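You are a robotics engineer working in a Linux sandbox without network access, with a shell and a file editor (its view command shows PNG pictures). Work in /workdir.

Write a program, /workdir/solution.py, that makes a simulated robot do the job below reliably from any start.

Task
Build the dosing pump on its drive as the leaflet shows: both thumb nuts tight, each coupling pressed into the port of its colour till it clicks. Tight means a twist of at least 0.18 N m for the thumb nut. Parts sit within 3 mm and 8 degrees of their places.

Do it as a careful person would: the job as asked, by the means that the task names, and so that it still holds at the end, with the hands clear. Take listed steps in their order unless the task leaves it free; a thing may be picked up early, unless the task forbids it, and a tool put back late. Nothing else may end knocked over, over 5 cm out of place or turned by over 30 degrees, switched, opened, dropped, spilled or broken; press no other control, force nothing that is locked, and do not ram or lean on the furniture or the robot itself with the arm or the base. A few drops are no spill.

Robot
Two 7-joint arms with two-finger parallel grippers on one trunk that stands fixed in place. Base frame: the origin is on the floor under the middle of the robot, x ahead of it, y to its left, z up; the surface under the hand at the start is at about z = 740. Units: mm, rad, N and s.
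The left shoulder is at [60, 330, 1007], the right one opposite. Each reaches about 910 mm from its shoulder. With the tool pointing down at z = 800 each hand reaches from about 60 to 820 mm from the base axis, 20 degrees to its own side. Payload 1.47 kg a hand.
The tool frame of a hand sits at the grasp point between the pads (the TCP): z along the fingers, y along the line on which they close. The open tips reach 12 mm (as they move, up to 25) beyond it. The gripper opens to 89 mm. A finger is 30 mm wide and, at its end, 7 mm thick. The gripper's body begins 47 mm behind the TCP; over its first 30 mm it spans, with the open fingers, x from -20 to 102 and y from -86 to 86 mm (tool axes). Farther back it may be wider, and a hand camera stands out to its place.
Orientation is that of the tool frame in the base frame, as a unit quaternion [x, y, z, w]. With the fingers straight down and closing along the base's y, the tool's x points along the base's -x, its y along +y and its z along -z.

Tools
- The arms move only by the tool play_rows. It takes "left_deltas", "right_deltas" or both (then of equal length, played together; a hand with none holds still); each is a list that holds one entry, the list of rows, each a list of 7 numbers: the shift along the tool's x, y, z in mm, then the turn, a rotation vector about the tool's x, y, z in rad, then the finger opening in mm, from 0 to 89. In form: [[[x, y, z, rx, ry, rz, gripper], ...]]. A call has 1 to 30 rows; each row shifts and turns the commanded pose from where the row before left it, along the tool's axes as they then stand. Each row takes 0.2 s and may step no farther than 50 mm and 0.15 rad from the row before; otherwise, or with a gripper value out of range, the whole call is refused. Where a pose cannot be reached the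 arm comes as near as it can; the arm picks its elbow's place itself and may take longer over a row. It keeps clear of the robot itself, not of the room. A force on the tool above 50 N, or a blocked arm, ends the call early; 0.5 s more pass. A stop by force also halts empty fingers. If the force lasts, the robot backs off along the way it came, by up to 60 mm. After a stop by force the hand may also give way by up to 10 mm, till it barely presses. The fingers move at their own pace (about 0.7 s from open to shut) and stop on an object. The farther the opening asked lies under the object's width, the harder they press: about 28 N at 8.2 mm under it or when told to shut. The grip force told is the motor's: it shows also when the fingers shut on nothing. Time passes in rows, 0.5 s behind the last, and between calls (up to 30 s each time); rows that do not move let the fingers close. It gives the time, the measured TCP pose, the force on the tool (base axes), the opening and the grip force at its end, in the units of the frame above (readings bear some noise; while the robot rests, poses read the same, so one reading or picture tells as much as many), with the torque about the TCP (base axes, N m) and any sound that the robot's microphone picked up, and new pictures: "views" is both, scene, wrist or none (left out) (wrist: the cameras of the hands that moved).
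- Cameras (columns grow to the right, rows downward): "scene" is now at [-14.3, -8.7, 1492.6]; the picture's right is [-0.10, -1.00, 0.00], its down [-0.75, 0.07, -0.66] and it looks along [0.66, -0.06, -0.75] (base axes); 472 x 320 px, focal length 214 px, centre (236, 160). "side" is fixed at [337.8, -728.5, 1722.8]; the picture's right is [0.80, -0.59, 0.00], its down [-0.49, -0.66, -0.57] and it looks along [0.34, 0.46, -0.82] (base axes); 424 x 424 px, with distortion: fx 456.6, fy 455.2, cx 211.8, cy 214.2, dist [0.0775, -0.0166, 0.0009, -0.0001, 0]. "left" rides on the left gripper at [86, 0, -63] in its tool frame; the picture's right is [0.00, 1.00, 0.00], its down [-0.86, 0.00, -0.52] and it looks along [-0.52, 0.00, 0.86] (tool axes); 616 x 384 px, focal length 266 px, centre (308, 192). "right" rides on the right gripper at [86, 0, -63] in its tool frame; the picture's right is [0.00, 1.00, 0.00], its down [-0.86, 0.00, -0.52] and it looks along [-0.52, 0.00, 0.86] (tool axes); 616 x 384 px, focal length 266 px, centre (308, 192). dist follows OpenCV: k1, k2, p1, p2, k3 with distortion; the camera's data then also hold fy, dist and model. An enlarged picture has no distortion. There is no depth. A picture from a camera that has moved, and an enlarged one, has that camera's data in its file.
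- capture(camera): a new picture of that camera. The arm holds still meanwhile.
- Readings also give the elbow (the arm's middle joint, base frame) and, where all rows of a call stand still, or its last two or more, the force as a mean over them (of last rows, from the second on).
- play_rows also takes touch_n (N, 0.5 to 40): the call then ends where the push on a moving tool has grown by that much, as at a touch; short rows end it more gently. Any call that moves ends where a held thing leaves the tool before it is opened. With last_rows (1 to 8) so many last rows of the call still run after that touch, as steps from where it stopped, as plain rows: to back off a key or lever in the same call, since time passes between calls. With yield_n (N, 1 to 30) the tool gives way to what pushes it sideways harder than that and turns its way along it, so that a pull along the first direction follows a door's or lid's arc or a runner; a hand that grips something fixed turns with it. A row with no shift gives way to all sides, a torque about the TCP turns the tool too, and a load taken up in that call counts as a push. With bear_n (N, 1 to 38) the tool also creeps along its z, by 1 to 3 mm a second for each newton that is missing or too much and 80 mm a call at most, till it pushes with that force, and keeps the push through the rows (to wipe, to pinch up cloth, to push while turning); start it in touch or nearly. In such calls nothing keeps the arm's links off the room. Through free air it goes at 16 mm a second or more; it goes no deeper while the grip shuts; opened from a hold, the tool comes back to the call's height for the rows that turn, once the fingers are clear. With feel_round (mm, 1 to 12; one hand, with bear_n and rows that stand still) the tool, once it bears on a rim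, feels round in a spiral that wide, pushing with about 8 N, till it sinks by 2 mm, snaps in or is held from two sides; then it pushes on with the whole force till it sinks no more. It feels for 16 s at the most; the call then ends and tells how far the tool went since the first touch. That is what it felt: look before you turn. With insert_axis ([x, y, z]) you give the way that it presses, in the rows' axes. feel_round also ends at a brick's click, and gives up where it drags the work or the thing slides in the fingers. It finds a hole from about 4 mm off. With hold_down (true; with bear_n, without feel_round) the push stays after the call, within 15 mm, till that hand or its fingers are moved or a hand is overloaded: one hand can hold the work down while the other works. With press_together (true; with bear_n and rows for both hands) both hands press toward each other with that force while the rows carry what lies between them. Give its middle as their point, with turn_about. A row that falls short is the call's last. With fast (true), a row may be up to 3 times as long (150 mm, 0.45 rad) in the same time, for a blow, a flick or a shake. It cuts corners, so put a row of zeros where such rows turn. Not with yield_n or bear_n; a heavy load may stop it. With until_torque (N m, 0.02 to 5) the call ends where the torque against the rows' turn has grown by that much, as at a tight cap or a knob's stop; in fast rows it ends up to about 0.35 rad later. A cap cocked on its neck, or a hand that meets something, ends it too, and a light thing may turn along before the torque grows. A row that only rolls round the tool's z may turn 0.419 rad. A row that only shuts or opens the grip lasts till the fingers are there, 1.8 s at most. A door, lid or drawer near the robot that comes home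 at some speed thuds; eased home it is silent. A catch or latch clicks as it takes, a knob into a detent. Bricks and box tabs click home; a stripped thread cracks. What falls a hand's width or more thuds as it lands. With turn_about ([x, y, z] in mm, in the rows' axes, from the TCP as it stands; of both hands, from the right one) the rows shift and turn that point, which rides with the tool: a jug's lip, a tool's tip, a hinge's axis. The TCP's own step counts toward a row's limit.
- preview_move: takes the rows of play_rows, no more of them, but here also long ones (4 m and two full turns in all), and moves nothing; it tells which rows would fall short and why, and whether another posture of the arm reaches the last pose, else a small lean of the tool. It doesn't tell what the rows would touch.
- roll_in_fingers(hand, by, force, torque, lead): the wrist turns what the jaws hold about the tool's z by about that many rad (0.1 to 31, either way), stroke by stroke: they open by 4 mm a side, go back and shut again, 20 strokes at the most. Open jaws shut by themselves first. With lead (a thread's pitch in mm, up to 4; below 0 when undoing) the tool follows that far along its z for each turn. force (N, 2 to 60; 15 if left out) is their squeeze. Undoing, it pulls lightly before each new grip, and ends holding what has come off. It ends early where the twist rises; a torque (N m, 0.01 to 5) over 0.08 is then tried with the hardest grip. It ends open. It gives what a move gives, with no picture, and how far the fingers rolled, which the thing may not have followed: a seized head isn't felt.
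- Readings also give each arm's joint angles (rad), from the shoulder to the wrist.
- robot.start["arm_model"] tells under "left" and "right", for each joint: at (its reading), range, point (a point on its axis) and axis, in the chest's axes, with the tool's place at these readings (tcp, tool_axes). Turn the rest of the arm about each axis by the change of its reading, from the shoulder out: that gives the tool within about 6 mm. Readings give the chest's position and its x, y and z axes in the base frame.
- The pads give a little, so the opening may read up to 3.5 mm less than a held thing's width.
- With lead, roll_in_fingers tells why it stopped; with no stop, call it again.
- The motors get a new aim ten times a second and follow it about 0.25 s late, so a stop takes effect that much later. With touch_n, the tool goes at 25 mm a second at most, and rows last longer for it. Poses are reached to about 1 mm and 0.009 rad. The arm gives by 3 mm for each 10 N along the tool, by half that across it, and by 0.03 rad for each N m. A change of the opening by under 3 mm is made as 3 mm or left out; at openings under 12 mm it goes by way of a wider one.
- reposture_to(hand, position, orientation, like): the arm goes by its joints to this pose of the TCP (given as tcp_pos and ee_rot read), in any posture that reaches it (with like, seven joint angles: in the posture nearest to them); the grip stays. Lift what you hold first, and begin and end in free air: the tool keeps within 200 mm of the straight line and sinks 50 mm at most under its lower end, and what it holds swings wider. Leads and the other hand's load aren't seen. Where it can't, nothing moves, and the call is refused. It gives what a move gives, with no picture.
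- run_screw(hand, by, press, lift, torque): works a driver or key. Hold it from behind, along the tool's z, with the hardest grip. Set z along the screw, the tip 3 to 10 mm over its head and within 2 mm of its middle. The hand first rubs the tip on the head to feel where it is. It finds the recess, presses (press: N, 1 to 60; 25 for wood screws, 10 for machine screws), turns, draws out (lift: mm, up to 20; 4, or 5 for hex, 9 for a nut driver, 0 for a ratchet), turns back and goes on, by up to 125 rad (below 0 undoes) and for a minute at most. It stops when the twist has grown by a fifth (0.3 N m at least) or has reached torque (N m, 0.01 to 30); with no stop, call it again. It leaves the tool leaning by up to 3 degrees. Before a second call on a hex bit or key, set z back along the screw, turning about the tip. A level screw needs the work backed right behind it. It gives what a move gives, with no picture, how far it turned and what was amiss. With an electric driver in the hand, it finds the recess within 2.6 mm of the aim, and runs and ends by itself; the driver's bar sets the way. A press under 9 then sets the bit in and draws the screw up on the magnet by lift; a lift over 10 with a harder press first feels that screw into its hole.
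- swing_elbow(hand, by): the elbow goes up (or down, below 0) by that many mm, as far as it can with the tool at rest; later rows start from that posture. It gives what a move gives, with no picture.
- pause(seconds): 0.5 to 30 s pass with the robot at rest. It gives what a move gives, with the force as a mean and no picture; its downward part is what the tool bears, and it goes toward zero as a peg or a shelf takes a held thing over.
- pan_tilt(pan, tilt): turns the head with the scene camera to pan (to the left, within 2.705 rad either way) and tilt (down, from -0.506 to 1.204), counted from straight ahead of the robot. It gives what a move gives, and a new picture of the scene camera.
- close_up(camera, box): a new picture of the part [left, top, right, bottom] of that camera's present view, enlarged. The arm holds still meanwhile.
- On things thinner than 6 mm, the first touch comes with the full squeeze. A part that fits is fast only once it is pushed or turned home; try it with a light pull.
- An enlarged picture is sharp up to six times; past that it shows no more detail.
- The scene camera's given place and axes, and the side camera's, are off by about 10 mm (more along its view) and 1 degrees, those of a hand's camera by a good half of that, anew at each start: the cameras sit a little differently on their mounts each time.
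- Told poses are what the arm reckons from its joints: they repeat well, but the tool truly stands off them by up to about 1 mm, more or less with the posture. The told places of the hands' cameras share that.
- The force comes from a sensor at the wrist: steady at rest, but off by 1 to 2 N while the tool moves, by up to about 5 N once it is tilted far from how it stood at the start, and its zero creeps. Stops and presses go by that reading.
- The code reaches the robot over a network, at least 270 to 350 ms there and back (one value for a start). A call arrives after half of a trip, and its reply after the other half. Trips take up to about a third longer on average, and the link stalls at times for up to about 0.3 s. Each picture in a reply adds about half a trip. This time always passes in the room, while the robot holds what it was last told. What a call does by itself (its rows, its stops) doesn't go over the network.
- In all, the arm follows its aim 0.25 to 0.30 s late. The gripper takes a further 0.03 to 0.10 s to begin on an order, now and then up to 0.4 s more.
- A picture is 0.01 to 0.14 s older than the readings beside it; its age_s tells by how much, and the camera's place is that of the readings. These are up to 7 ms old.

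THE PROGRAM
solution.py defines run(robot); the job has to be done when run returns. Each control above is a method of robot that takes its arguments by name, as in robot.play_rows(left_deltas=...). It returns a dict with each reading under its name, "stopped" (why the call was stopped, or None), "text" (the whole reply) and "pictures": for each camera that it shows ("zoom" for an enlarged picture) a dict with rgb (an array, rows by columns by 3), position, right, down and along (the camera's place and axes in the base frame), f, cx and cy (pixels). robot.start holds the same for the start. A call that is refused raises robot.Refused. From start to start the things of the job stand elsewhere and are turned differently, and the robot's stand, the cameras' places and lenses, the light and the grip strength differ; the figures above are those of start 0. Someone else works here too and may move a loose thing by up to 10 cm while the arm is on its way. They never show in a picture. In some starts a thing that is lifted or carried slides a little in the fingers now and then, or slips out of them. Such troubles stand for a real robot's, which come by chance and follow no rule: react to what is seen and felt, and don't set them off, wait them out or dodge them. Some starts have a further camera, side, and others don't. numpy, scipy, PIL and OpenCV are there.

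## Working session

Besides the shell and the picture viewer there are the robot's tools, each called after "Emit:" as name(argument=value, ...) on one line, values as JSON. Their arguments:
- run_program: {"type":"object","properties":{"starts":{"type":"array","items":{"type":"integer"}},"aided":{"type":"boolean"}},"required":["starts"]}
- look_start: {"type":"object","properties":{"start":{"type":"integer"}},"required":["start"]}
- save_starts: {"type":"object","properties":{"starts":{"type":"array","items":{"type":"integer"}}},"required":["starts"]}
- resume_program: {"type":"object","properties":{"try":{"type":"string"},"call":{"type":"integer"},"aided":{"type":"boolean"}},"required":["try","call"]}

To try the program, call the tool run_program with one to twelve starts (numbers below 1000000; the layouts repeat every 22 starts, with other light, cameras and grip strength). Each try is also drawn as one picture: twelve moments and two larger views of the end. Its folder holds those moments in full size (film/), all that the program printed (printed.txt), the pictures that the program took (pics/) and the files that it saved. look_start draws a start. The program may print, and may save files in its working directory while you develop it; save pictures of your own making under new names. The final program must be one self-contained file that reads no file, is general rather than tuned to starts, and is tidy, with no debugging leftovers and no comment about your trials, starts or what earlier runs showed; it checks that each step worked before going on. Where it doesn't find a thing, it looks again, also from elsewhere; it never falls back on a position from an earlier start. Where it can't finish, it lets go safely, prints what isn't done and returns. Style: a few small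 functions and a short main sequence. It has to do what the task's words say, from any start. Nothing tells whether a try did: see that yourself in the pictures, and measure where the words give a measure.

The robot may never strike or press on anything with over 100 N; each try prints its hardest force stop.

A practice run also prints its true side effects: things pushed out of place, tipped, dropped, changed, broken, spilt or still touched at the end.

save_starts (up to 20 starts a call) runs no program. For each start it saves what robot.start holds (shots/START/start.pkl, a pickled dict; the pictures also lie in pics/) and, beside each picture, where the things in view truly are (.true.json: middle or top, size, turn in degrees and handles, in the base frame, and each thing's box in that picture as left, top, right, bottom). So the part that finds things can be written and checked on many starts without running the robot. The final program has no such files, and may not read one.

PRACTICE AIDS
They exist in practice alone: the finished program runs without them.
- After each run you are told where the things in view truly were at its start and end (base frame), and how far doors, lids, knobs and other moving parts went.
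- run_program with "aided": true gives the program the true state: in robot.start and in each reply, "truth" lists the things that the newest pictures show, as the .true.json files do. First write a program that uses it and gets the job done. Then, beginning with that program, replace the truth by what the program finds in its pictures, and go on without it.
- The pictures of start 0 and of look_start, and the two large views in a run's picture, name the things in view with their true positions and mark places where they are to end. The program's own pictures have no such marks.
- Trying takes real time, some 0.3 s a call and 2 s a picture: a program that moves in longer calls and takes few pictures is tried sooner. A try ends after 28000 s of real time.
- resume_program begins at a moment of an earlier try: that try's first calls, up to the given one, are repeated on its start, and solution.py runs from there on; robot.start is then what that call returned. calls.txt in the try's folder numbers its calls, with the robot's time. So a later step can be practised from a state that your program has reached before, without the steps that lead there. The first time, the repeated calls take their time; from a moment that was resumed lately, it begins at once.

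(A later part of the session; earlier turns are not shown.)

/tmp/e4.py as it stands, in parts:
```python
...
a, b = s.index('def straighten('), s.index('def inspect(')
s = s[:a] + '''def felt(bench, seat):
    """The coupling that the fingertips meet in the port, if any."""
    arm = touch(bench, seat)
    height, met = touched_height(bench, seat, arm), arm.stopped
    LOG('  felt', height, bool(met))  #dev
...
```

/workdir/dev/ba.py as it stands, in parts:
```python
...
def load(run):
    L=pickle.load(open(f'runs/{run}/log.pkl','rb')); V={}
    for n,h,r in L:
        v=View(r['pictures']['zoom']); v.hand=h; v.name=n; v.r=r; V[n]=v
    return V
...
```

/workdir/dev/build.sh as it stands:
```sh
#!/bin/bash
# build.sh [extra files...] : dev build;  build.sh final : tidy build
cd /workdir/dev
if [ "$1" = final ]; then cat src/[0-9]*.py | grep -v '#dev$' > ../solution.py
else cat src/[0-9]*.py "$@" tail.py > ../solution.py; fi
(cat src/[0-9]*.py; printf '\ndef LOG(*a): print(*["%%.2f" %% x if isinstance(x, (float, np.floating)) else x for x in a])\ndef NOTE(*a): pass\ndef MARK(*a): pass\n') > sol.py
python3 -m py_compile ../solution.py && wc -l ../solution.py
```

```bash
cd /workdir && cat dev/stops.py; cat > /tmp/st.py <<'E'
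import sys,glob,pickle
for f in sorted(glob.glob('runs/07[12]_*/log.pkl')):
    L=pickle.load(open(f,'rb'))
    clicks=0; tq=0
    for i,(n,k,r) in enumerate(L):
        if isinstance(r,str): print(f,i,'REFUSED',n,r[:100]); continue
        s=r.get('stopped') or ''
        if 'bear_n' in k and k['bear_n']>=12 and 'yield_n' in k and ('snap' in r['text'] or 'click' in r['text']): clicks+=1
        if 'torque asked' in s: tq+=1
        if s and not any(w in s for w in ('as much as was asked','torque asked','left the tool','sank','sinks','snap')) or '50 N' in r['text']:
            print(f.split('/')[1],i,n,{a:b for a,b in k.items() if 'deltas' not in a and a!='insert_axis'},s[:110],[l for l in r['text'].split('\n') if 'heard' in l])
    print(f.split('/')[1],'clicks',clicks,'tight',tq)
E
OMP_NUM_THREADS=1 python3 /tmp/st.py | cut -c1-240
```

```text
import sys,re; from show import *
for f in sorted(glob.glob('/workdir/runs/0[3-6]*/log.pkl')):
    L=pickle.load(open(f,'rb'))
    for i,(name,kw,r) in enumerate(L):
        if isinstance(r,dict) and r.get('stopped') and re.search(r'limit|above|over 50|exceed',r['stopped']):
            print(f.split('/')[-2],i,len(L),name,{k:v for k,v in kw.items() if k in('bear_n','touch_n','hand')},r['stopped'][:110],'snap' in r['text'])
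071_start141 clicks 2 tight 2
071_start142 352 play_rows {'bear_n': 32, 'yield_n': 1} stopped in row 3 (left hand): the force on the tool passed its limit at 50 N (the readings are from after the  ['heard: snap']
071_start142 353 reposture_to {'hand': 'left', 'position': [553.1, -78.0, 876.6], 'like': [0.52, 0.663, 0.232, 1.388, -0.15, 1.093, -0.005], 'orientation': [0.9253003086831598, -0.3791230453955865, 0.00600194794821509, 0.007002272606250993]
071_start142 354 play_rows {}  []
071_start142 355 play_rows {}  []
071_start142 358 play_rows {'touch_n': 3}  []
071_start142 359 play_rows {}  []
071_start142 360 play_rows {}  []
071_start142 362 play_rows {}  []
071_start142 363 play_rows {}  []
071_start142 364 play_rows {}  []
071_start142 365 play_rows {}  []
071_start142 366 play_rows {}  []
071_start142 367 play_rows {}  []
071_start142 368 play_rows {}  []
071_start142 369 play_rows {}  []
071_start142 370 play_rows {}  []
071_start142 371 play_rows {}  []
071_start142 372 play_rows {}  []
071_start142 373 play_rows {}  []
071_start142 374 play_rows {}  []
071_start142 375 play_rows {}  []
071_start142 378 play_rows {'touch_n': 3}  []
071_start142 379 play_rows {'touch_n': 4} stopped in row 5 (left hand): the force on the tool changed by as much as was asked; the commanded pose now li []
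071_start142 380 play_rows {'bear_n': 12, 'yield_n': 1}  []
071_start142 381 reposture_to {'hand': 'left', 'position': [533.6, -150.2, 843.4], 'like': [1.192, 1.122, -0.058, 1.15, -1.351, 1.541, -0.857], 'orientation': [-0.1980391165886709, 0.7261434274917932, 0.16603279471575438, 0.6371258447827444
071_start142 383 play_rows {}  []
071_start142 384 play_rows {'touch_n': 4}  []
071_start142 385 play_rows {}  []
071_start142 386 play_rows {}  []
071_start142 387 play_rows {}  []
071_start142 388 reposture_to {'hand': 'left', 'position': [540.0, 540.0, 930.0], 'like': [-0.4124104415973873, 0.2111194571634738, -0.0, 1.8873470109547748, 9.831172146944491e-17, 1.043126185471041, -0.4124104415973873], 'orientation': [1.
071_start142 389 play_rows {}  []
071_start142 392 play_rows {}  []
071_start142 393 play_rows {}  []
071_start142 394 play_rows {'touch_n': 3} stopped in row 14 (right hand): the force on the tool changed by as much as was asked; the commanded pose now  []
071_start142 395 play_rows {}  []
071_start142 396 play_rows {}  []
071_start142 397 play_rows {}  []
071_start142 398 play_rows {'touch_n': 3} stopped in row 13 (right hand): the force on the tool changed by as much as was asked; the commanded pose now  []
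071_start142 399 play_rows {'bear_n': 12, 'yield_n': 1}  []
071_start142 400 play_rows {'bear_n': 19, 'yield_n': 1}  []
071_start142 401 play_rows {'bear_n': 26, 'yield_n': 1}  ['heard: snap']
071_start142 402 reposture_to {'hand': 'right', 'position': [555.0, -137.5, 876.3], 'like': [0.101, 0.307, 0.295, 1.937, -0.12, 0.902, 0.192], 'orientation': [0.9912255294648487, 0.13203004025162465, 0.006001365465982938, 0.0020004551553277
071_start142 403 play_rows {}  []
071_start142 404 play_rows {}  []
071_start142 405 reposture_to {'hand': 'right', 'position': [540.0, -540.0, 930.0], 'like': [-0.4124104415973873, 0.2111194571634738, -0.0, 1.8873470109547748, 9.831172146944491e-17, 1.043126185471041, -0.41241044159738754], 'orientation': 
071_start142 clicks 2 tight 2
071_start143 clicks 2 tight 2
071_start144 288 play_rows {'bear_n': 26, 'yield_n': 1} stopped in row 3 (right hand): the force on the tool passed its limit at 50 N (the readings are from after the ['heard: snap']
071_start144 289 reposture_to {'hand': 'right', 'position': [553.0, -180.0, 876.9], 'like': [0.028, 0.257, 0.283, 2.002, -0.091, 0.888, 0.091], 'orientation': [0.9909772077863284, 0.1339969181063249, 0.0029999310023804088, 6.121342758838056
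071_start144 290 play_rows {}  []
071_start144 291 play_rows {}  []
071_start144 292 reposture_to {'hand': 'right', 'position': [540.0, -540.0, 930.0], 'like': [-0.412508777534485, 0.21154314673465335, -0.0, 1.8867804700267536, 7.036686096361477e-17, 1.0432690368278827, -0.41250877753448517], 'orientation':
071_start144 293 play_rows {}  []
071_start144 296 play_rows {'touch_n': 3}  []
071_start144 297 play_rows {}  []
071_start144 298 play_rows {}  []
071_start144 300 play_rows {}  []
071_start144 301 play_rows {}  []
071_start144 302 play_rows {}  []
071_start144 303 play_rows {}  []
071_start144 304 play_rows {}  []
071_start144 305 play_rows {}  []
071_start144 306 play_rows {}  []
071_start144 307 play_rows {}  []
071_start144 308 play_rows {}  []
071_start144 309 play_rows {}  []
071_start144 310 play_rows {}  []
071_start144 311 play_rows {}  []
071_start144 314 play_rows {'touch_n': 3}  []
071_start144 315 play_rows {'touch_n': 4} stopped in row 5 (left hand): the force on the tool changed by as much as was asked; the commanded pose now li []
071_start144 316 play_rows {'bear_n': 12, 'yield_n': 1}  []
071_start144 317 reposture_to {'hand': 'left', 'position': [529.4, -240.8, 845.5], 'like': [1.175, 0.988, -0.04, 1.377, -1.754, 1.159, -0.763], 'orientation': [0.0, 0.7548633820906436, 0.0009998190491266803, 0.6558812962271025]}  []
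071_start144 319 play_rows {}  []
071_start144 320 play_rows {'touch_n': 4}  []
071_start144 321 play_rows {}  []
071_start144 322 play_rows {}  []
071_start144 323 play_rows {}  []
071_start144 324 reposture_to {'hand': 'left', 'position': [540.0, 540.0, 930.0], 'like': [-0.4121591002045661, 0.211285294095497, -0.0, 1.887125277178547, -4.145858130987358e-17, 1.0431820823152456, -0.41215910020456586], 'orientation': [1
071_start144 325 play_rows {}  []
071_start144 328 play_rows {}  []
071_start144 329 play_rows {}  []
071_start144 330 play_rows {'touch_n': 3} stopped in row 14 (right hand): the force on the tool changed by as much as was asked; the commanded pose now  []
071_start144 331 play_rows {}  []
071_start144 332 play_rows {}  []
071_start144 333 play_rows {}  []
071_start144 334 play_rows {'touch_n': 3} stopped in row 13 (right hand): the force on the tool changed by as much as was asked; the commanded pose now  []
071_start144 335 play_rows {'bear_n': 12, 'yield_n': 1}  []
071_start144 336 play_rows {'bear_n': 19, 'yield_n': 1}  []
071_start144 337 play_rows {'bear_n': 26, 'yield_n': 1}  ['heard: snap']
071_start144 338 reposture_to {'hand': 'right', 'position': [550.3, -240.8, 875.7], 'like': [-0.023, 0.19, 0.208, 2.094, -0.045, 0.834, -0.052], 'orientation': [0.9912706538377909, 0.13103577765161514, 0.014003823565821466, -0.0040010924473
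071_start144 339 play_rows {}  []
071_start144 340 play_rows {}  []
071_start144 341 reposture_to {'hand': 'right', 'position': [540.0, -540.0, 930.0], 'like': [-0.412508777534485, 0.21154314673465335, -0.0, 1.8867804700267536, 7.036686096361477e-17, 1.0432690368278827, -0.41250877753448517], 'orientation':
071_start144 clicks 2 tight 2
071_start145 316 play_rows {'bear_n': 32, 'yield_n': 1} stopped in row 5 (right hand): the force on the tool passed its limit at 50 N (the readings are from after the ['heard: snap']
071_start145 317 reposture_to {'hand': 'right', 'position': [604.1, -130.1, 876.2], 'like': [0.173, 0.452, 0.211, 1.719, -0.117, 0.97, 0.168], 'orientation': [0.9913510003922087, 0.1310463986391315, 0.0070024793165948136, 0.0010003541880850
071_start145 318 play_rows {}  []
071_start145 319 play_rows {}  []
071_start145 320 reposture_to {'hand': 'right', 'position': [540.0, -540.0, 930.0], 'like': [-0.41241044159738727, 0.21132194394271542, -0.0, 1.8876732834175558, 7.037293034821305e-17, 1.0425974262290179, -0.41241044159738743], 'orientation
071_start145 321 play_rows {}  []
071_start145 324 play_rows {'touch_n': 3}  []
071_start145 325 play_rows {}  []
071_start145 326 play_rows {}  []
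071_start145 328 play_rows {}  []
071_start145 329 play_rows {}  []
071_start145 330 play_rows {}  []
071_start145 331 play_rows {}  []
071_start145 332 play_rows {}  []
071_start145 333 play_rows {}  []
071_start145 334 play_rows {}  []
071_start145 335 play_rows {}  []
071_start145 336 play_rows {}  []
071_start145 337 play_rows {}  []
071_start145 340 play_rows {'touch_n': 3}  []
071_start145 341 play_rows {'touch_n': 4} stopped in row 6 (left hand): the force on the tool changed by as much as was asked; the commanded pose now li []
071_start145 342 play_rows {'bear_n': 12, 'yield_n': 1}  []
071_start145 343 play_rows {'bear_n': 12, 'feel_round': 4} stopped in row 3 (left hand): it sank and bears again, or is held from two sides; the commanded pose is now th []
071_start145 344 play_rows {'bear_n': 12, 'yield_n': 1}  []
071_start145 345 reposture_to {'hand': 'left', 'position': [579.7, -197.2, 838.2], 'like': [1.342, 1.321, -0.457, 1.026, -1.333, 1.262, 2.307], 'orientation': [0.6789025844681918, 0.09798594002633695, 0.7208965587651933, -0.0989857965572180
071_start145 347 play_rows {}  []
071_start145 348 play_rows {'touch_n': 4}  []
071_start145 349 play_rows {}  []
071_start145 350 play_rows {}  []
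071_start145 351 play_rows {}  []
071_start145 352 reposture_to {'hand': 'left', 'position': [540.0, 540.0, 930.0], 'like': [-0.41241044159738727, 0.21132194394271542, -0.0, 1.8876732834175558, 7.037293034821305e-17, 1.0425974262290179, -0.4124104415973872], 'orientation': 
071_start145 353 play_rows {}  []
071_start145 356 play_rows {}  []
071_start145 357 play_rows {}  []
071_start145 358 play_rows {'touch_n': 3} stopped in row 14 (right hand): the force on the tool changed by as much as was asked; the commanded pose now  []
071_start145 359 play_rows {}  []
071_start145 360 play_rows {}  []
071_start145 361 play_rows {}  []
071_start145 362 play_rows {'touch_n': 3} stopped in row 13 (right hand): the force on the tool changed by as much as was asked; the commanded pose now  []
071_start145 363 play_rows {'bear_n': 12, 'yield_n': 1}  []
071_start145 364 play_rows {'bear_n': 19, 'yield_n': 1}  []
071_start145 365 play_rows {'bear_n': 26, 'yield_n': 1}  []
071_start145 366 play_rows {'bear_n': 32, 'yield_n': 1}  ['heard: snap']
071_start145 367 reposture_to {'hand': 'right', 'position': [604.6, -189.7, 875.6], 'like': [0.068, 0.41, 0.22, 1.784, -0.136, 0.963, 0.086], 'orientation': [0.9912914825501051, 0.13103853099300075, 0.001000294129717563, 0.01300382368632815
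071_start145 368 play_rows {}  []
071_start145 369 play_rows {}  []
071_start145 370 reposture_to {'hand': 'right', 'position': [540.0, -540.0, 930.0], 'like': [-0.41241044159738727, 0.21132194394271542, -0.0, 1.8876732834175558, 7.037293034821305e-17, 1.0425974262290179, -0.41241044159738743], 'orientation
071_start145 clicks 2 tight 2
071_start146 402 play_rows {'bear_n': 32, 'yield_n': 1} stopped in row 4 (right hand): the force on the tool passed its limit at 50 N (the readings are from after the ['heard: snap']
071_start146 403 reposture_to {'hand': 'right', 'position': [552.8, -140.8, 876.0], 'like': [0.394, 0.279, -0.031, 1.963, 0.019, 0.881, 0.087], 'orientation': [0.9913316559176371, 0.13104384149869874, 0.008002677343431984, -0.00500167333964
071_start146 404 play_rows {}  []
071_start146 405 play_rows {}  []
071_start146 406 reposture_to {'hand': 'right', 'position': [540.0, -540.0, 930.0], 'like': [-0.41233395224048414, 0.21141419282199658, -0.0, 1.8869529170333559, 7.035092428175423e-17, 1.043225543733937, -0.4123339522404843], 'orientation':
071_start146 clicks 2 tight 2
071_start147 clicks 2 tight 2
071_start148 316 play_rows {'bear_n': 26, 'yield_n': 1} stopped in row 8 (left hand): the force on the tool passed its limit at 50 N (the readings are from after the  ['heard: snap']
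071_start148 317 reposture_to {'hand': 'left', 'position': [551.4, -80.4, 876.0], 'like': [0.466, 0.675, 0.319, 1.386, -0.215, 1.098, 0.024], 'orientation': [0.9232446922694741, -0.38410180046747355, 0.00700185573768832, 0.00600159063230414
071_start148 318 play_rows {}  []
071_start148 319 play_rows {}  []
071_start148 322 play_rows {'touch_n': 3}  []
071_start148 323 play_rows {}  []
071_start148 324 play_rows {}  []
071_start148 326 play_rows {}  []
071_start148 327 play_rows {}  []
071_start148 328 play_rows {}  []
071_start148 329 play_rows {}  []
071_start148 330 play_rows {}  []
071_start148 331 play_rows {}  []
071_start148 332 play_rows {}  []
071_start148 333 play_rows {}  []
071_start148 334 play_rows {}  []
071_start148 335 play_rows {}  []
071_start148 336 play_rows {}  []
071_start148 337 play_rows {}  []
071_start148 338 play_rows {}  []
071_start148 339 play_rows {}  []
071_start148 340 play_rows {}  []
071_start148 343 play_rows {'touch_n': 3}  []
071_start148 344 play_rows {'touch_n': 4} stopped in row 5 (left hand): the force on the tool changed by as much as was asked; the commanded pose now li []
071_start148 345 play_rows {'bear_n': 12, 'yield_n': 1}  []
071_start148 346 play_rows {'bear_n': 12, 'feel_round': 4} stopped in row 3 (left hand): it sank and bears again, or is held from two sides; the commanded pose is now th []
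071_start148 347 play_rows {'bear_n': 12, 'yield_n': 1}  []
071_start148 348 reposture_to {'hand': 'left', 'position': [533.3, -152.2, 844.3], 'like': [1.185, 1.136, -0.042, 1.122, -1.356, 1.56, -0.878], 'orientation': [-0.196969472097554, 0.7258874961564679, 0.17297319123287735, 0.6359014429139307]
071_start148 350 play_rows {}  []
071_start148 351 play_rows {'touch_n': 4}  []
071_start148 352 play_rows {}  []
071_start148 353 play_rows {}  []
071_start148 356 play_rows {}  []
071_start148 357 play_rows {}  []
071_start148 358 play_rows {'touch_n': 3} stopped in row 13 (left hand): the force on the tool changed by as much as was asked; the commanded pose now l []
071_start148 359 play_rows {}  []
071_start148 360 play_rows {}  []
071_start148 361 play_rows {}  []
071_start148 362 play_rows {'touch_n': 3} stopped in row 13 (left hand): the force on the tool changed by as much as was asked; the commanded pose now l []
071_start148 363 play_rows {'bear_n': 12, 'yield_n': 1}  []
071_start148 364 play_rows {'bear_n': 19, 'yield_n': 1}  []
071_start148 365 play_rows {'bear_n': 26, 'yield_n': 1}  []
071_start148 366 play_rows {'bear_n': 32, 'yield_n': 1}  ['heard: snap']
071_start148 367 reposture_to {'hand': 'left', 'position': [550.3, -138.3, 875.4], 'like': [0.576, 0.819, 0.297, 1.148, -0.215, 1.166, 0.072], 'orientation': [0.9230895440288669, -0.3840372534204603, 0.014001358197620951, 0.0150014552117368
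071_start148 368 play_rows {}  []
071_start148 369 play_rows {}  []
071_start148 370 play_rows {}  []
071_start148 371 reposture_to {'hand': 'left', 'position': [540.0, 540.0, 930.0], 'like': [-0.4126618324392788, 0.2107515484677076, -0.0, 1.8872419132540923, 7.037402079190638e-17, 1.04359919186749, -0.41266183243927873], 'orientation': [1.
071_start148 clicks 2 tight 2
071_start153 clicks 2 tight 2
071_start70 clicks 2 tight 2
072_start149 306 play_rows {'bear_n': 26, 'yield_n': 1} stopped in row 11 (left hand): the force on the tool passed its limit at 50 N (the readings are from after the ['heard: snap']
072_start149 307 reposture_to {'hand': 'left', 'position': [550.6, -79.0, 877.5], 'like': [0.606, 0.644, 0.122, 1.407, -0.084, 1.073, -0.04], 'orientation': [0.9244313478591432, -0.3811778609678934, 0.011005135093561226, 0.00300140048006226
072_start149 308 play_rows {}  []
072_start149 309 play_rows {}  []
072_start149 312 play_rows {'touch_n': 3}  []
072_start149 313 play_rows {}  []
072_start149 314 play_rows {}  []
072_start149 316 play_rows {}  []
072_start149 317 play_rows {}  []
072_start149 318 play_rows {}  []
072_start149 319 play_rows {}  []
072_start149 320 play_rows {}  []
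072_start149 321 play_rows {}  []
072_start149 322 play_rows {}  []
072_start149 323 play_rows {}  []
072_start149 324 play_rows {}  []
072_start149 325 play_rows {}  []
072_start149 326 play_rows {}  []
072_start149 327 play_rows {}  []
072_start149 328 play_rows {}  []
072_start149 329 play_rows {}  []
072_start149 330 play_rows {}  []
072_start149 333 play_rows {'touch_n': 3}  []
072_start149 334 play_rows {'touch_n': 4} stopped in row 5 (left hand): the force on the tool changed by as much as was asked; the commanded pose now li []
072_start149 335 play_rows {'bear_n': 12, 'yield_n': 1}  []
072_start149 336 reposture_to {'hand': 'left', 'position': [533.9, -151.0, 845.6], 'like': [1.225, 1.115, -0.12, 1.154, -1.293, 1.503, -0.876], 'orientation': [-0.19693275894227208, 0.7317501499783916, 0.16694299869725604, 0.630784623820171
072_start149 338 play_rows {}  []
072_start149 339 play_rows {'touch_n': 4}  []
072_start149 340 play_rows {}  []
072_start149 341 play_rows {}  []
072_start149 344 play_rows {}  []
072_start149 345 play_rows {}  []
072_start149 346 play_rows {'touch_n': 3} stopped in row 14 (left hand): the force on the tool changed by as much as was asked; the commanded pose now l []
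072_start149 347 play_rows {}  []
072_start149 348 play_rows {}  []
072_start149 349 play_rows {}  []
072_start149 350 play_rows {'touch_n': 3} stopped in row 14 (left hand): the force on the tool changed by as much as was asked; the commanded pose now l []
072_start149 351 play_rows {'bear_n': 12, 'yield_n': 1}  []
072_start149 352 play_rows {'bear_n': 19, 'yield_n': 1}  []
072_start149 353 play_rows {'bear_n': 26, 'yield_n': 1}  ['heard: snap']
072_start149 354 reposture_to {'hand': 'left', 'position': [551.3, -139.7, 876.4], 'like': [0.646, 0.822, 0.197, 1.119, -0.157, 1.185, 0.054], 'orientation': [0.9243892498285217, -0.38116050236435794, 0.01400589772467457, 0.0050021063302408
072_start149 355 play_rows {}  []
072_start149 356 play_rows {}  []
072_start149 357 play_rows {}  []
072_start149 358 reposture_to {'hand': 'left', 'position': [540.0, 540.0, 930.0], 'like': [-0.41258529160708, 0.21124842527783683, -0.0, 1.8871745748350306, 7.03765879275703e-17, 1.0431696534764219, -0.41258529160707996], 'orientation': [1.
072_start149 clicks 2 tight 2
072_start150 clicks 2 tight 2
072_start151 clicks 2 tight 2
072_start152 414 play_rows {'bear_n': 26, 'yield_n': 1} stopped in row 12 (right hand): the force on the tool passed its limit at 50 N (the readings are from after th ['heard: snap']
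072_start152 415 reposture_to {'hand': 'right', 'position': [550.2, -142.0, 876.1], 'like': [0.272, 0.274, 0.098, 1.972, -0.024, 0.881, 0.113], 'orientation': [0.9910837501154767, 0.13301123992468053, 0.006000507064271302, -0.00500042255355
072_start152 416 play_rows {}  []
072_start152 417 play_rows {}  []
072_start152 418 reposture_to {'hand': 'right', 'position': [540.0, -540.0, 930.0], 'like': [-0.41233395224048414, 0.21141419282199658, -0.0, 1.8869529170333559, 7.035092428175423e-17, 1.043225543733937, -0.4123339522404843], 'orientation':
072_start152 clicks 2 tight 2
072_start154 382 play_rows {'bear_n': 32, 'yield_n': 1} stopped in row 6 (right hand): the force on the tool passed its limit at 50 N (the readings are from after the ['heard: snap']
072_start154 383 reposture_to {'hand': 'right', 'position': [602.7, -190.0, 876.9], 'like': [0.075, 0.405, 0.199, 1.782, -0.08, 0.974, 0.037], 'orientation': [0.9910882107763133, 0.1330118385804739, -0.006000534071299576, -0.004000356047533
072_start154 384 play_rows {}  []
072_start154 385 play_rows {}  []
072_start154 386 reposture_to {'hand': 'right', 'position': [540.0, -540.0, 930.0], 'like': [-0.4124104415973873, 0.21101833925243274, -0.0, 1.8871837273138081, 7.035450092359224e-17, 1.0433905870230489, -0.4124104415973875], 'orientation':
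072_start154 clicks 2 tight 2
072_start155 304 play_rows {'bear_n': 32, 'yield_n': 1} stopped in row 5 (left hand): the force on the tool passed its limit at 50 N (the readings are from after the  ['heard: snap']
072_start155 305 reposture_to {'hand': 'left', 'position': [550.7, -79.8, 875.6], 'like': [0.422, 0.688, 0.38, 1.382, -0.253, 1.108, 0.044], 'orientation': [0.9228878759341973, -0.3849532310234734, 0.0049993926106944595, 0.00799902817711112
072_start155 306 play_rows {}  []
072_start155 307 play_rows {}  []
072_start155 310 play_rows {'touch_n': 3}  []
072_start155 311 play_rows {}  []
072_start155 312 play_rows {}  []
072_start155 314 play_rows {}  []
072_start155 315 play_rows {}  []
072_start155 316 play_rows {}  []
072_start155 317 play_rows {}  []
072_start155 318 play_rows {}  []
072_start155 319 play_rows {}  []
072_start155 320 play_rows {}  []
072_start155 321 play_rows {}  []
072_start155 322 play_rows {}  []
072_start155 325 play_rows {'touch_n': 3}  []
072_start155 326 play_rows {'touch_n': 4} stopped in row 5 (left hand): the force on the tool changed by as much as was asked; the commanded pose now li []
072_start155 327 play_rows {'bear_n': 12, 'yield_n': 1}  []
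072_start155 328 play_rows {'bear_n': 12, 'feel_round': 4} stopped in row 3 (left hand): it sank and bears again, or is held from two sides; the commanded pose is now th []
072_start155 329 play_rows {'bear_n': 12, 'yield_n': 1}  []
072_start155 330 reposture_to {'hand': 'left', 'position': [534.8, -150.5, 843.8], 'like': [1.326, 1.164, -0.3, 1.133, -1.168, 1.447, 2.232], 'orientation': [0.721391461080272, 0.1921042448369102, 0.6413480257315596, -0.17709610070902657]} 
072_start155 332 play_rows {}  []
072_start155 333 play_rows {'touch_n': 4}  []
072_start155 334 play_rows {}  []
072_start155 335 play_rows {}  []
072_start155 338 play_rows {}  []
072_start155 339 play_rows {}  []
072_start155 340 play_rows {'touch_n': 3} stopped in row 13 (left hand): the force on the tool changed by as much as was asked; the commanded pose now l []
072_start155 341 play_rows {}  []
072_start155 342 play_rows {}  []
072_start155 343 play_rows {}  []
072_start155 344 play_rows {'touch_n': 3} stopped in row 14 (left hand): the force on the tool changed by as much as was asked; the commanded pose now l []
072_start155 345 play_rows {'bear_n': 12, 'yield_n': 1}  []
072_start155 346 play_rows {'bear_n': 19, 'yield_n': 1}  []
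072_start155 347 play_rows {'bear_n': 26, 'yield_n': 1}  []
072_start155 348 play_rows {'bear_n': 32, 'yield_n': 1}  ['heard: snap']
072_start155 349 reposture_to {'hand': 'left', 'position': [550.8, -138.1, 874.9], 'like': [0.504, 0.838, 0.428, 1.152, -0.342, 1.176, 0.141], 'orientation': [0.9242837986959886, -0.3811170208908784, 0.020006142828917498, 0.0070021499901209
072_start155 350 play_rows {}  []
072_start155 351 play_rows {}  []
072_start155 352 play_rows {}  []
072_start155 353 reposture_to {'hand': 'left', 'position': [540.0, 540.0, 930.0], 'like': [-0.41241044159738727, 0.2112206587304184, -0.0, 1.8875101963198864, 4.2403041122440924e-17, 1.0428617985389848, -0.41241044159738716], 'orientation':
072_start155 clicks 2 tight 2
072_start156 clicks 2 tight 2
072_start157 clicks 2 tight 2
072_start159 clicks 2 tight 2
072_start160 clicks 2 tight 2
072_start161 344 play_rows {'bear_n': 32, 'yield_n': 1} stopped in row 11 (left hand): the force on the tool passed its limit at 50 N (the readings are from after the ['heard: snap']
072_start161 345 reposture_to {'hand': 'left', 'position': [550.8, -137.6, 876.3], 'like': [0.468, 0.853, 0.492, 1.138, -0.38, 1.203, 0.159], 'orientation': [0.9248312336983701, -0.37993066897878985, 0.013997445699218576, 0.0119978105993303
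072_start161 346 play_rows {}  []
072_start161 347 play_rows {}  []
072_start161 348 play_rows {}  []
072_start161 349 reposture_to {'hand': 'left', 'position': [540.0, 540.0, 930.0], 'like': [-0.41258529160708, 0.21124842527783683, -0.0, 1.8871745748350306, 7.03765879275703e-17, 1.0431696534764219, -0.41258529160707996], 'orientation': [1.
072_start161 clicks 2 tight 2
072_start175 clicks 2 tight 2
```

```bash
cd /workdir && dev/build.sh final && awk 'length>120' solution.py | wc -l; grep -nE 'LOG|NOTE\(|MARK|SKIP|#dev|open\(|pickle|truth' solution.py; cat > /tmp/unused.py <<'E'
import ast,re
src=open('/workdir/solution.py').read(); t=ast.parse(src)
names=set()
for n in ast.walk(t):
    if isinstance(n,(ast.FunctionDef,ast.ClassDef)): names.add(n.name)
    if isinstance(n,(ast.Import,ast.ImportFrom)): names|={(a.asname or a.name) for a in n.names}
    if isinstance(n,ast.Name) and isinstance(n.ctx,ast.Store): names.add(n.id)
print('unused:',[n for n in names if len(re.findall(r'\b'+re.escape(n)+r'\b',src))<2])
E
python3 /tmp/unused.py; sed -n 1,30p solution.py; grep -nE '^\s*#' solution.py | cut -c1-150; cp solution.py dev/final_v3.py; rm -rf dev/src_v3; cp -r dev/src dev/src_v3
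```

```text
1624 ../solution.py
0
unused: ['run']
"""Builds the dosing pump on its drive.

Every part has a solid model. The hand cameras find the parts by their colours and measure them by
fitting the models' edges. A part is gripped in a way that fits both where it lies and where it goes,
is measured again in the fingers together with its seat, and is lowered under a force guard.
Lengths are in mm, angles in rad, and poses are 4 x 4 matrices in the base frame.
"""
from contextlib import suppress
from dataclasses import dataclass, replace
from functools import cached_property, reduce
from itertools import product

import cv2
import numpy as np
from numpy.linalg import inv, norm
from scipy.ndimage import binary_erosion, maximum_filter1d, sobel
from scipy.spatial.transform import Rotation

DEG = np.pi / 180
TABLE, FAR_SIDE = 740, 940
NONE, WOOD, DARK, GREY, BLUE, RED, ORANGE, CREAM = range(8)


class Trouble(Exception):
    """A step did not work."""


# ---------------------------------------------------------------- geometry

def pose(xyz=(0, 0, 0), turn=(0, 0, 0)):
28:# ---------------------------------------------------------------- geometry
156:# ---------------------------------------------------------------- the parts
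157:# A part's origin lies at its bottom, on the axis of the shaft or pin; x points to the housing's arc.
276:# ---------------------------------------------------------------- pictures
428:# ---------------------------------------------------------------- the arms
595:# ---------------------------------------------------------------- finding things
597:# How well a colour class that is seen (columns) agrees with one that is expected (rows).
606:# The least score of a thing that is found, and the least share of edges of a part that is made out.
608:# For each kind, large ones first: how many there are, the colours to spot it by, the turn that leaves it alike.
614:# Turns that only the edges tell apart.
763:# ---------------------------------------------------------------- finding a large part that fell
765:# The least likeness of a part that is found.
855:# ---------------------------------------------------------------- choosing a grip
857:# Where each kind is gripped: x, y, the way the jaws close (None for any), the width, from and to what height.
867:# The same for large parts that lie on their face.
1029:# ---------------------------------------------------------------- the bench
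1166:# ---------------------------------------------------------------- fetching a part
1168:# Places on the half-built pump, high enough for a level hand, where a fallen part can be given a quarter turn.
1331:# ---------------------------------------------------------------- building a part in
1543:# ---------------------------------------------------------------- the job
```

Emit:
run_program(starts=[77])

```text
start 77: the program ran to its end; ended at 1291 s after 408 calls; force stops 0; side effects: none; picture: runs/073_start77/film.png
truly, at the start (base frame, mm): pump rotor middle [791.0, 291.0, 753.0], turned -2.0 degrees; pump roller middle [526.0, 7.0, 748.0], turned -145.0 degrees; pump roller middle [539.0, 207.0, 748.0], turned -51.0 degrees; pump roller middle [653.0, 357.0, 748.0], turned 8.0 degrees; pump roller middle [586.0, 19.0, 748.0], turned -35.0 degrees; rotor plate middle [720.0, -55.0, 750.0], turned 14.0 degrees; pump housing middle [434.0, -218.0, 753.0], turned -82.0 degrees; tube cassette middle [569.0, -444.0, 752.0], turned 92.0 degrees; pump cover middle [647.0, -274.0, 750.0], turned -148.0 degrees; thumb nut middle [616.0, 92.0, 749.0], turned 175.0 degrees; thumb nut middle [676.0, 63.0, 749.0], turned 150.0 degrees; inlet coupling middle [720.0, 76.0, 748.0], turned -136.0 degrees; outlet coupling middle [542.0, 155.0, 748.0], turned 180.0 degrees; coupling holder middle [720.0, 170.0, 751.0], turned -90.0 degrees
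truly, at the end (base frame, mm): pump rotor middle [610.0, -110.0, 808.0], turned -2.0 degrees; pump roller middle [626.0, -94.0, 807.0], turned 170.0 degrees; pump roller middle [594.0, -93.0, 807.0], turned -69.0 degrees; pump roller middle [625.0, -126.0, 807.0], turned 6.0 degrees; pump roller middle [593.0, -126.0, 807.0], turned -41.0 degrees; rotor plate middle [610.0, -110.0, 826.0], turned -1.0 degrees; pump housing middle [616.0, -110.0, 808.0], turned -90.0 degrees; tube cassette middle [596.0, -111.0, 807.0], turned -90.0 degrees; pump cover middle [616.0, -110.0, 832.0], turned -90.0 degrees; thumb nut middle [610.0, -168.0, 835.0], turned 158.0 degrees; thumb nut middle [610.0, -52.0, 835.0], turned 137.0 degrees; inlet coupling middle [552.0, -81.0, 828.0], turned -148.0 degrees; outlet coupling middle [552.0, -141.0, 828.0], turned 150.0 degrees; coupling holder middle [720.0, 170.0, 751.0], turned -90.0 degrees
rotor, try 1: the rotor is not where it was
```

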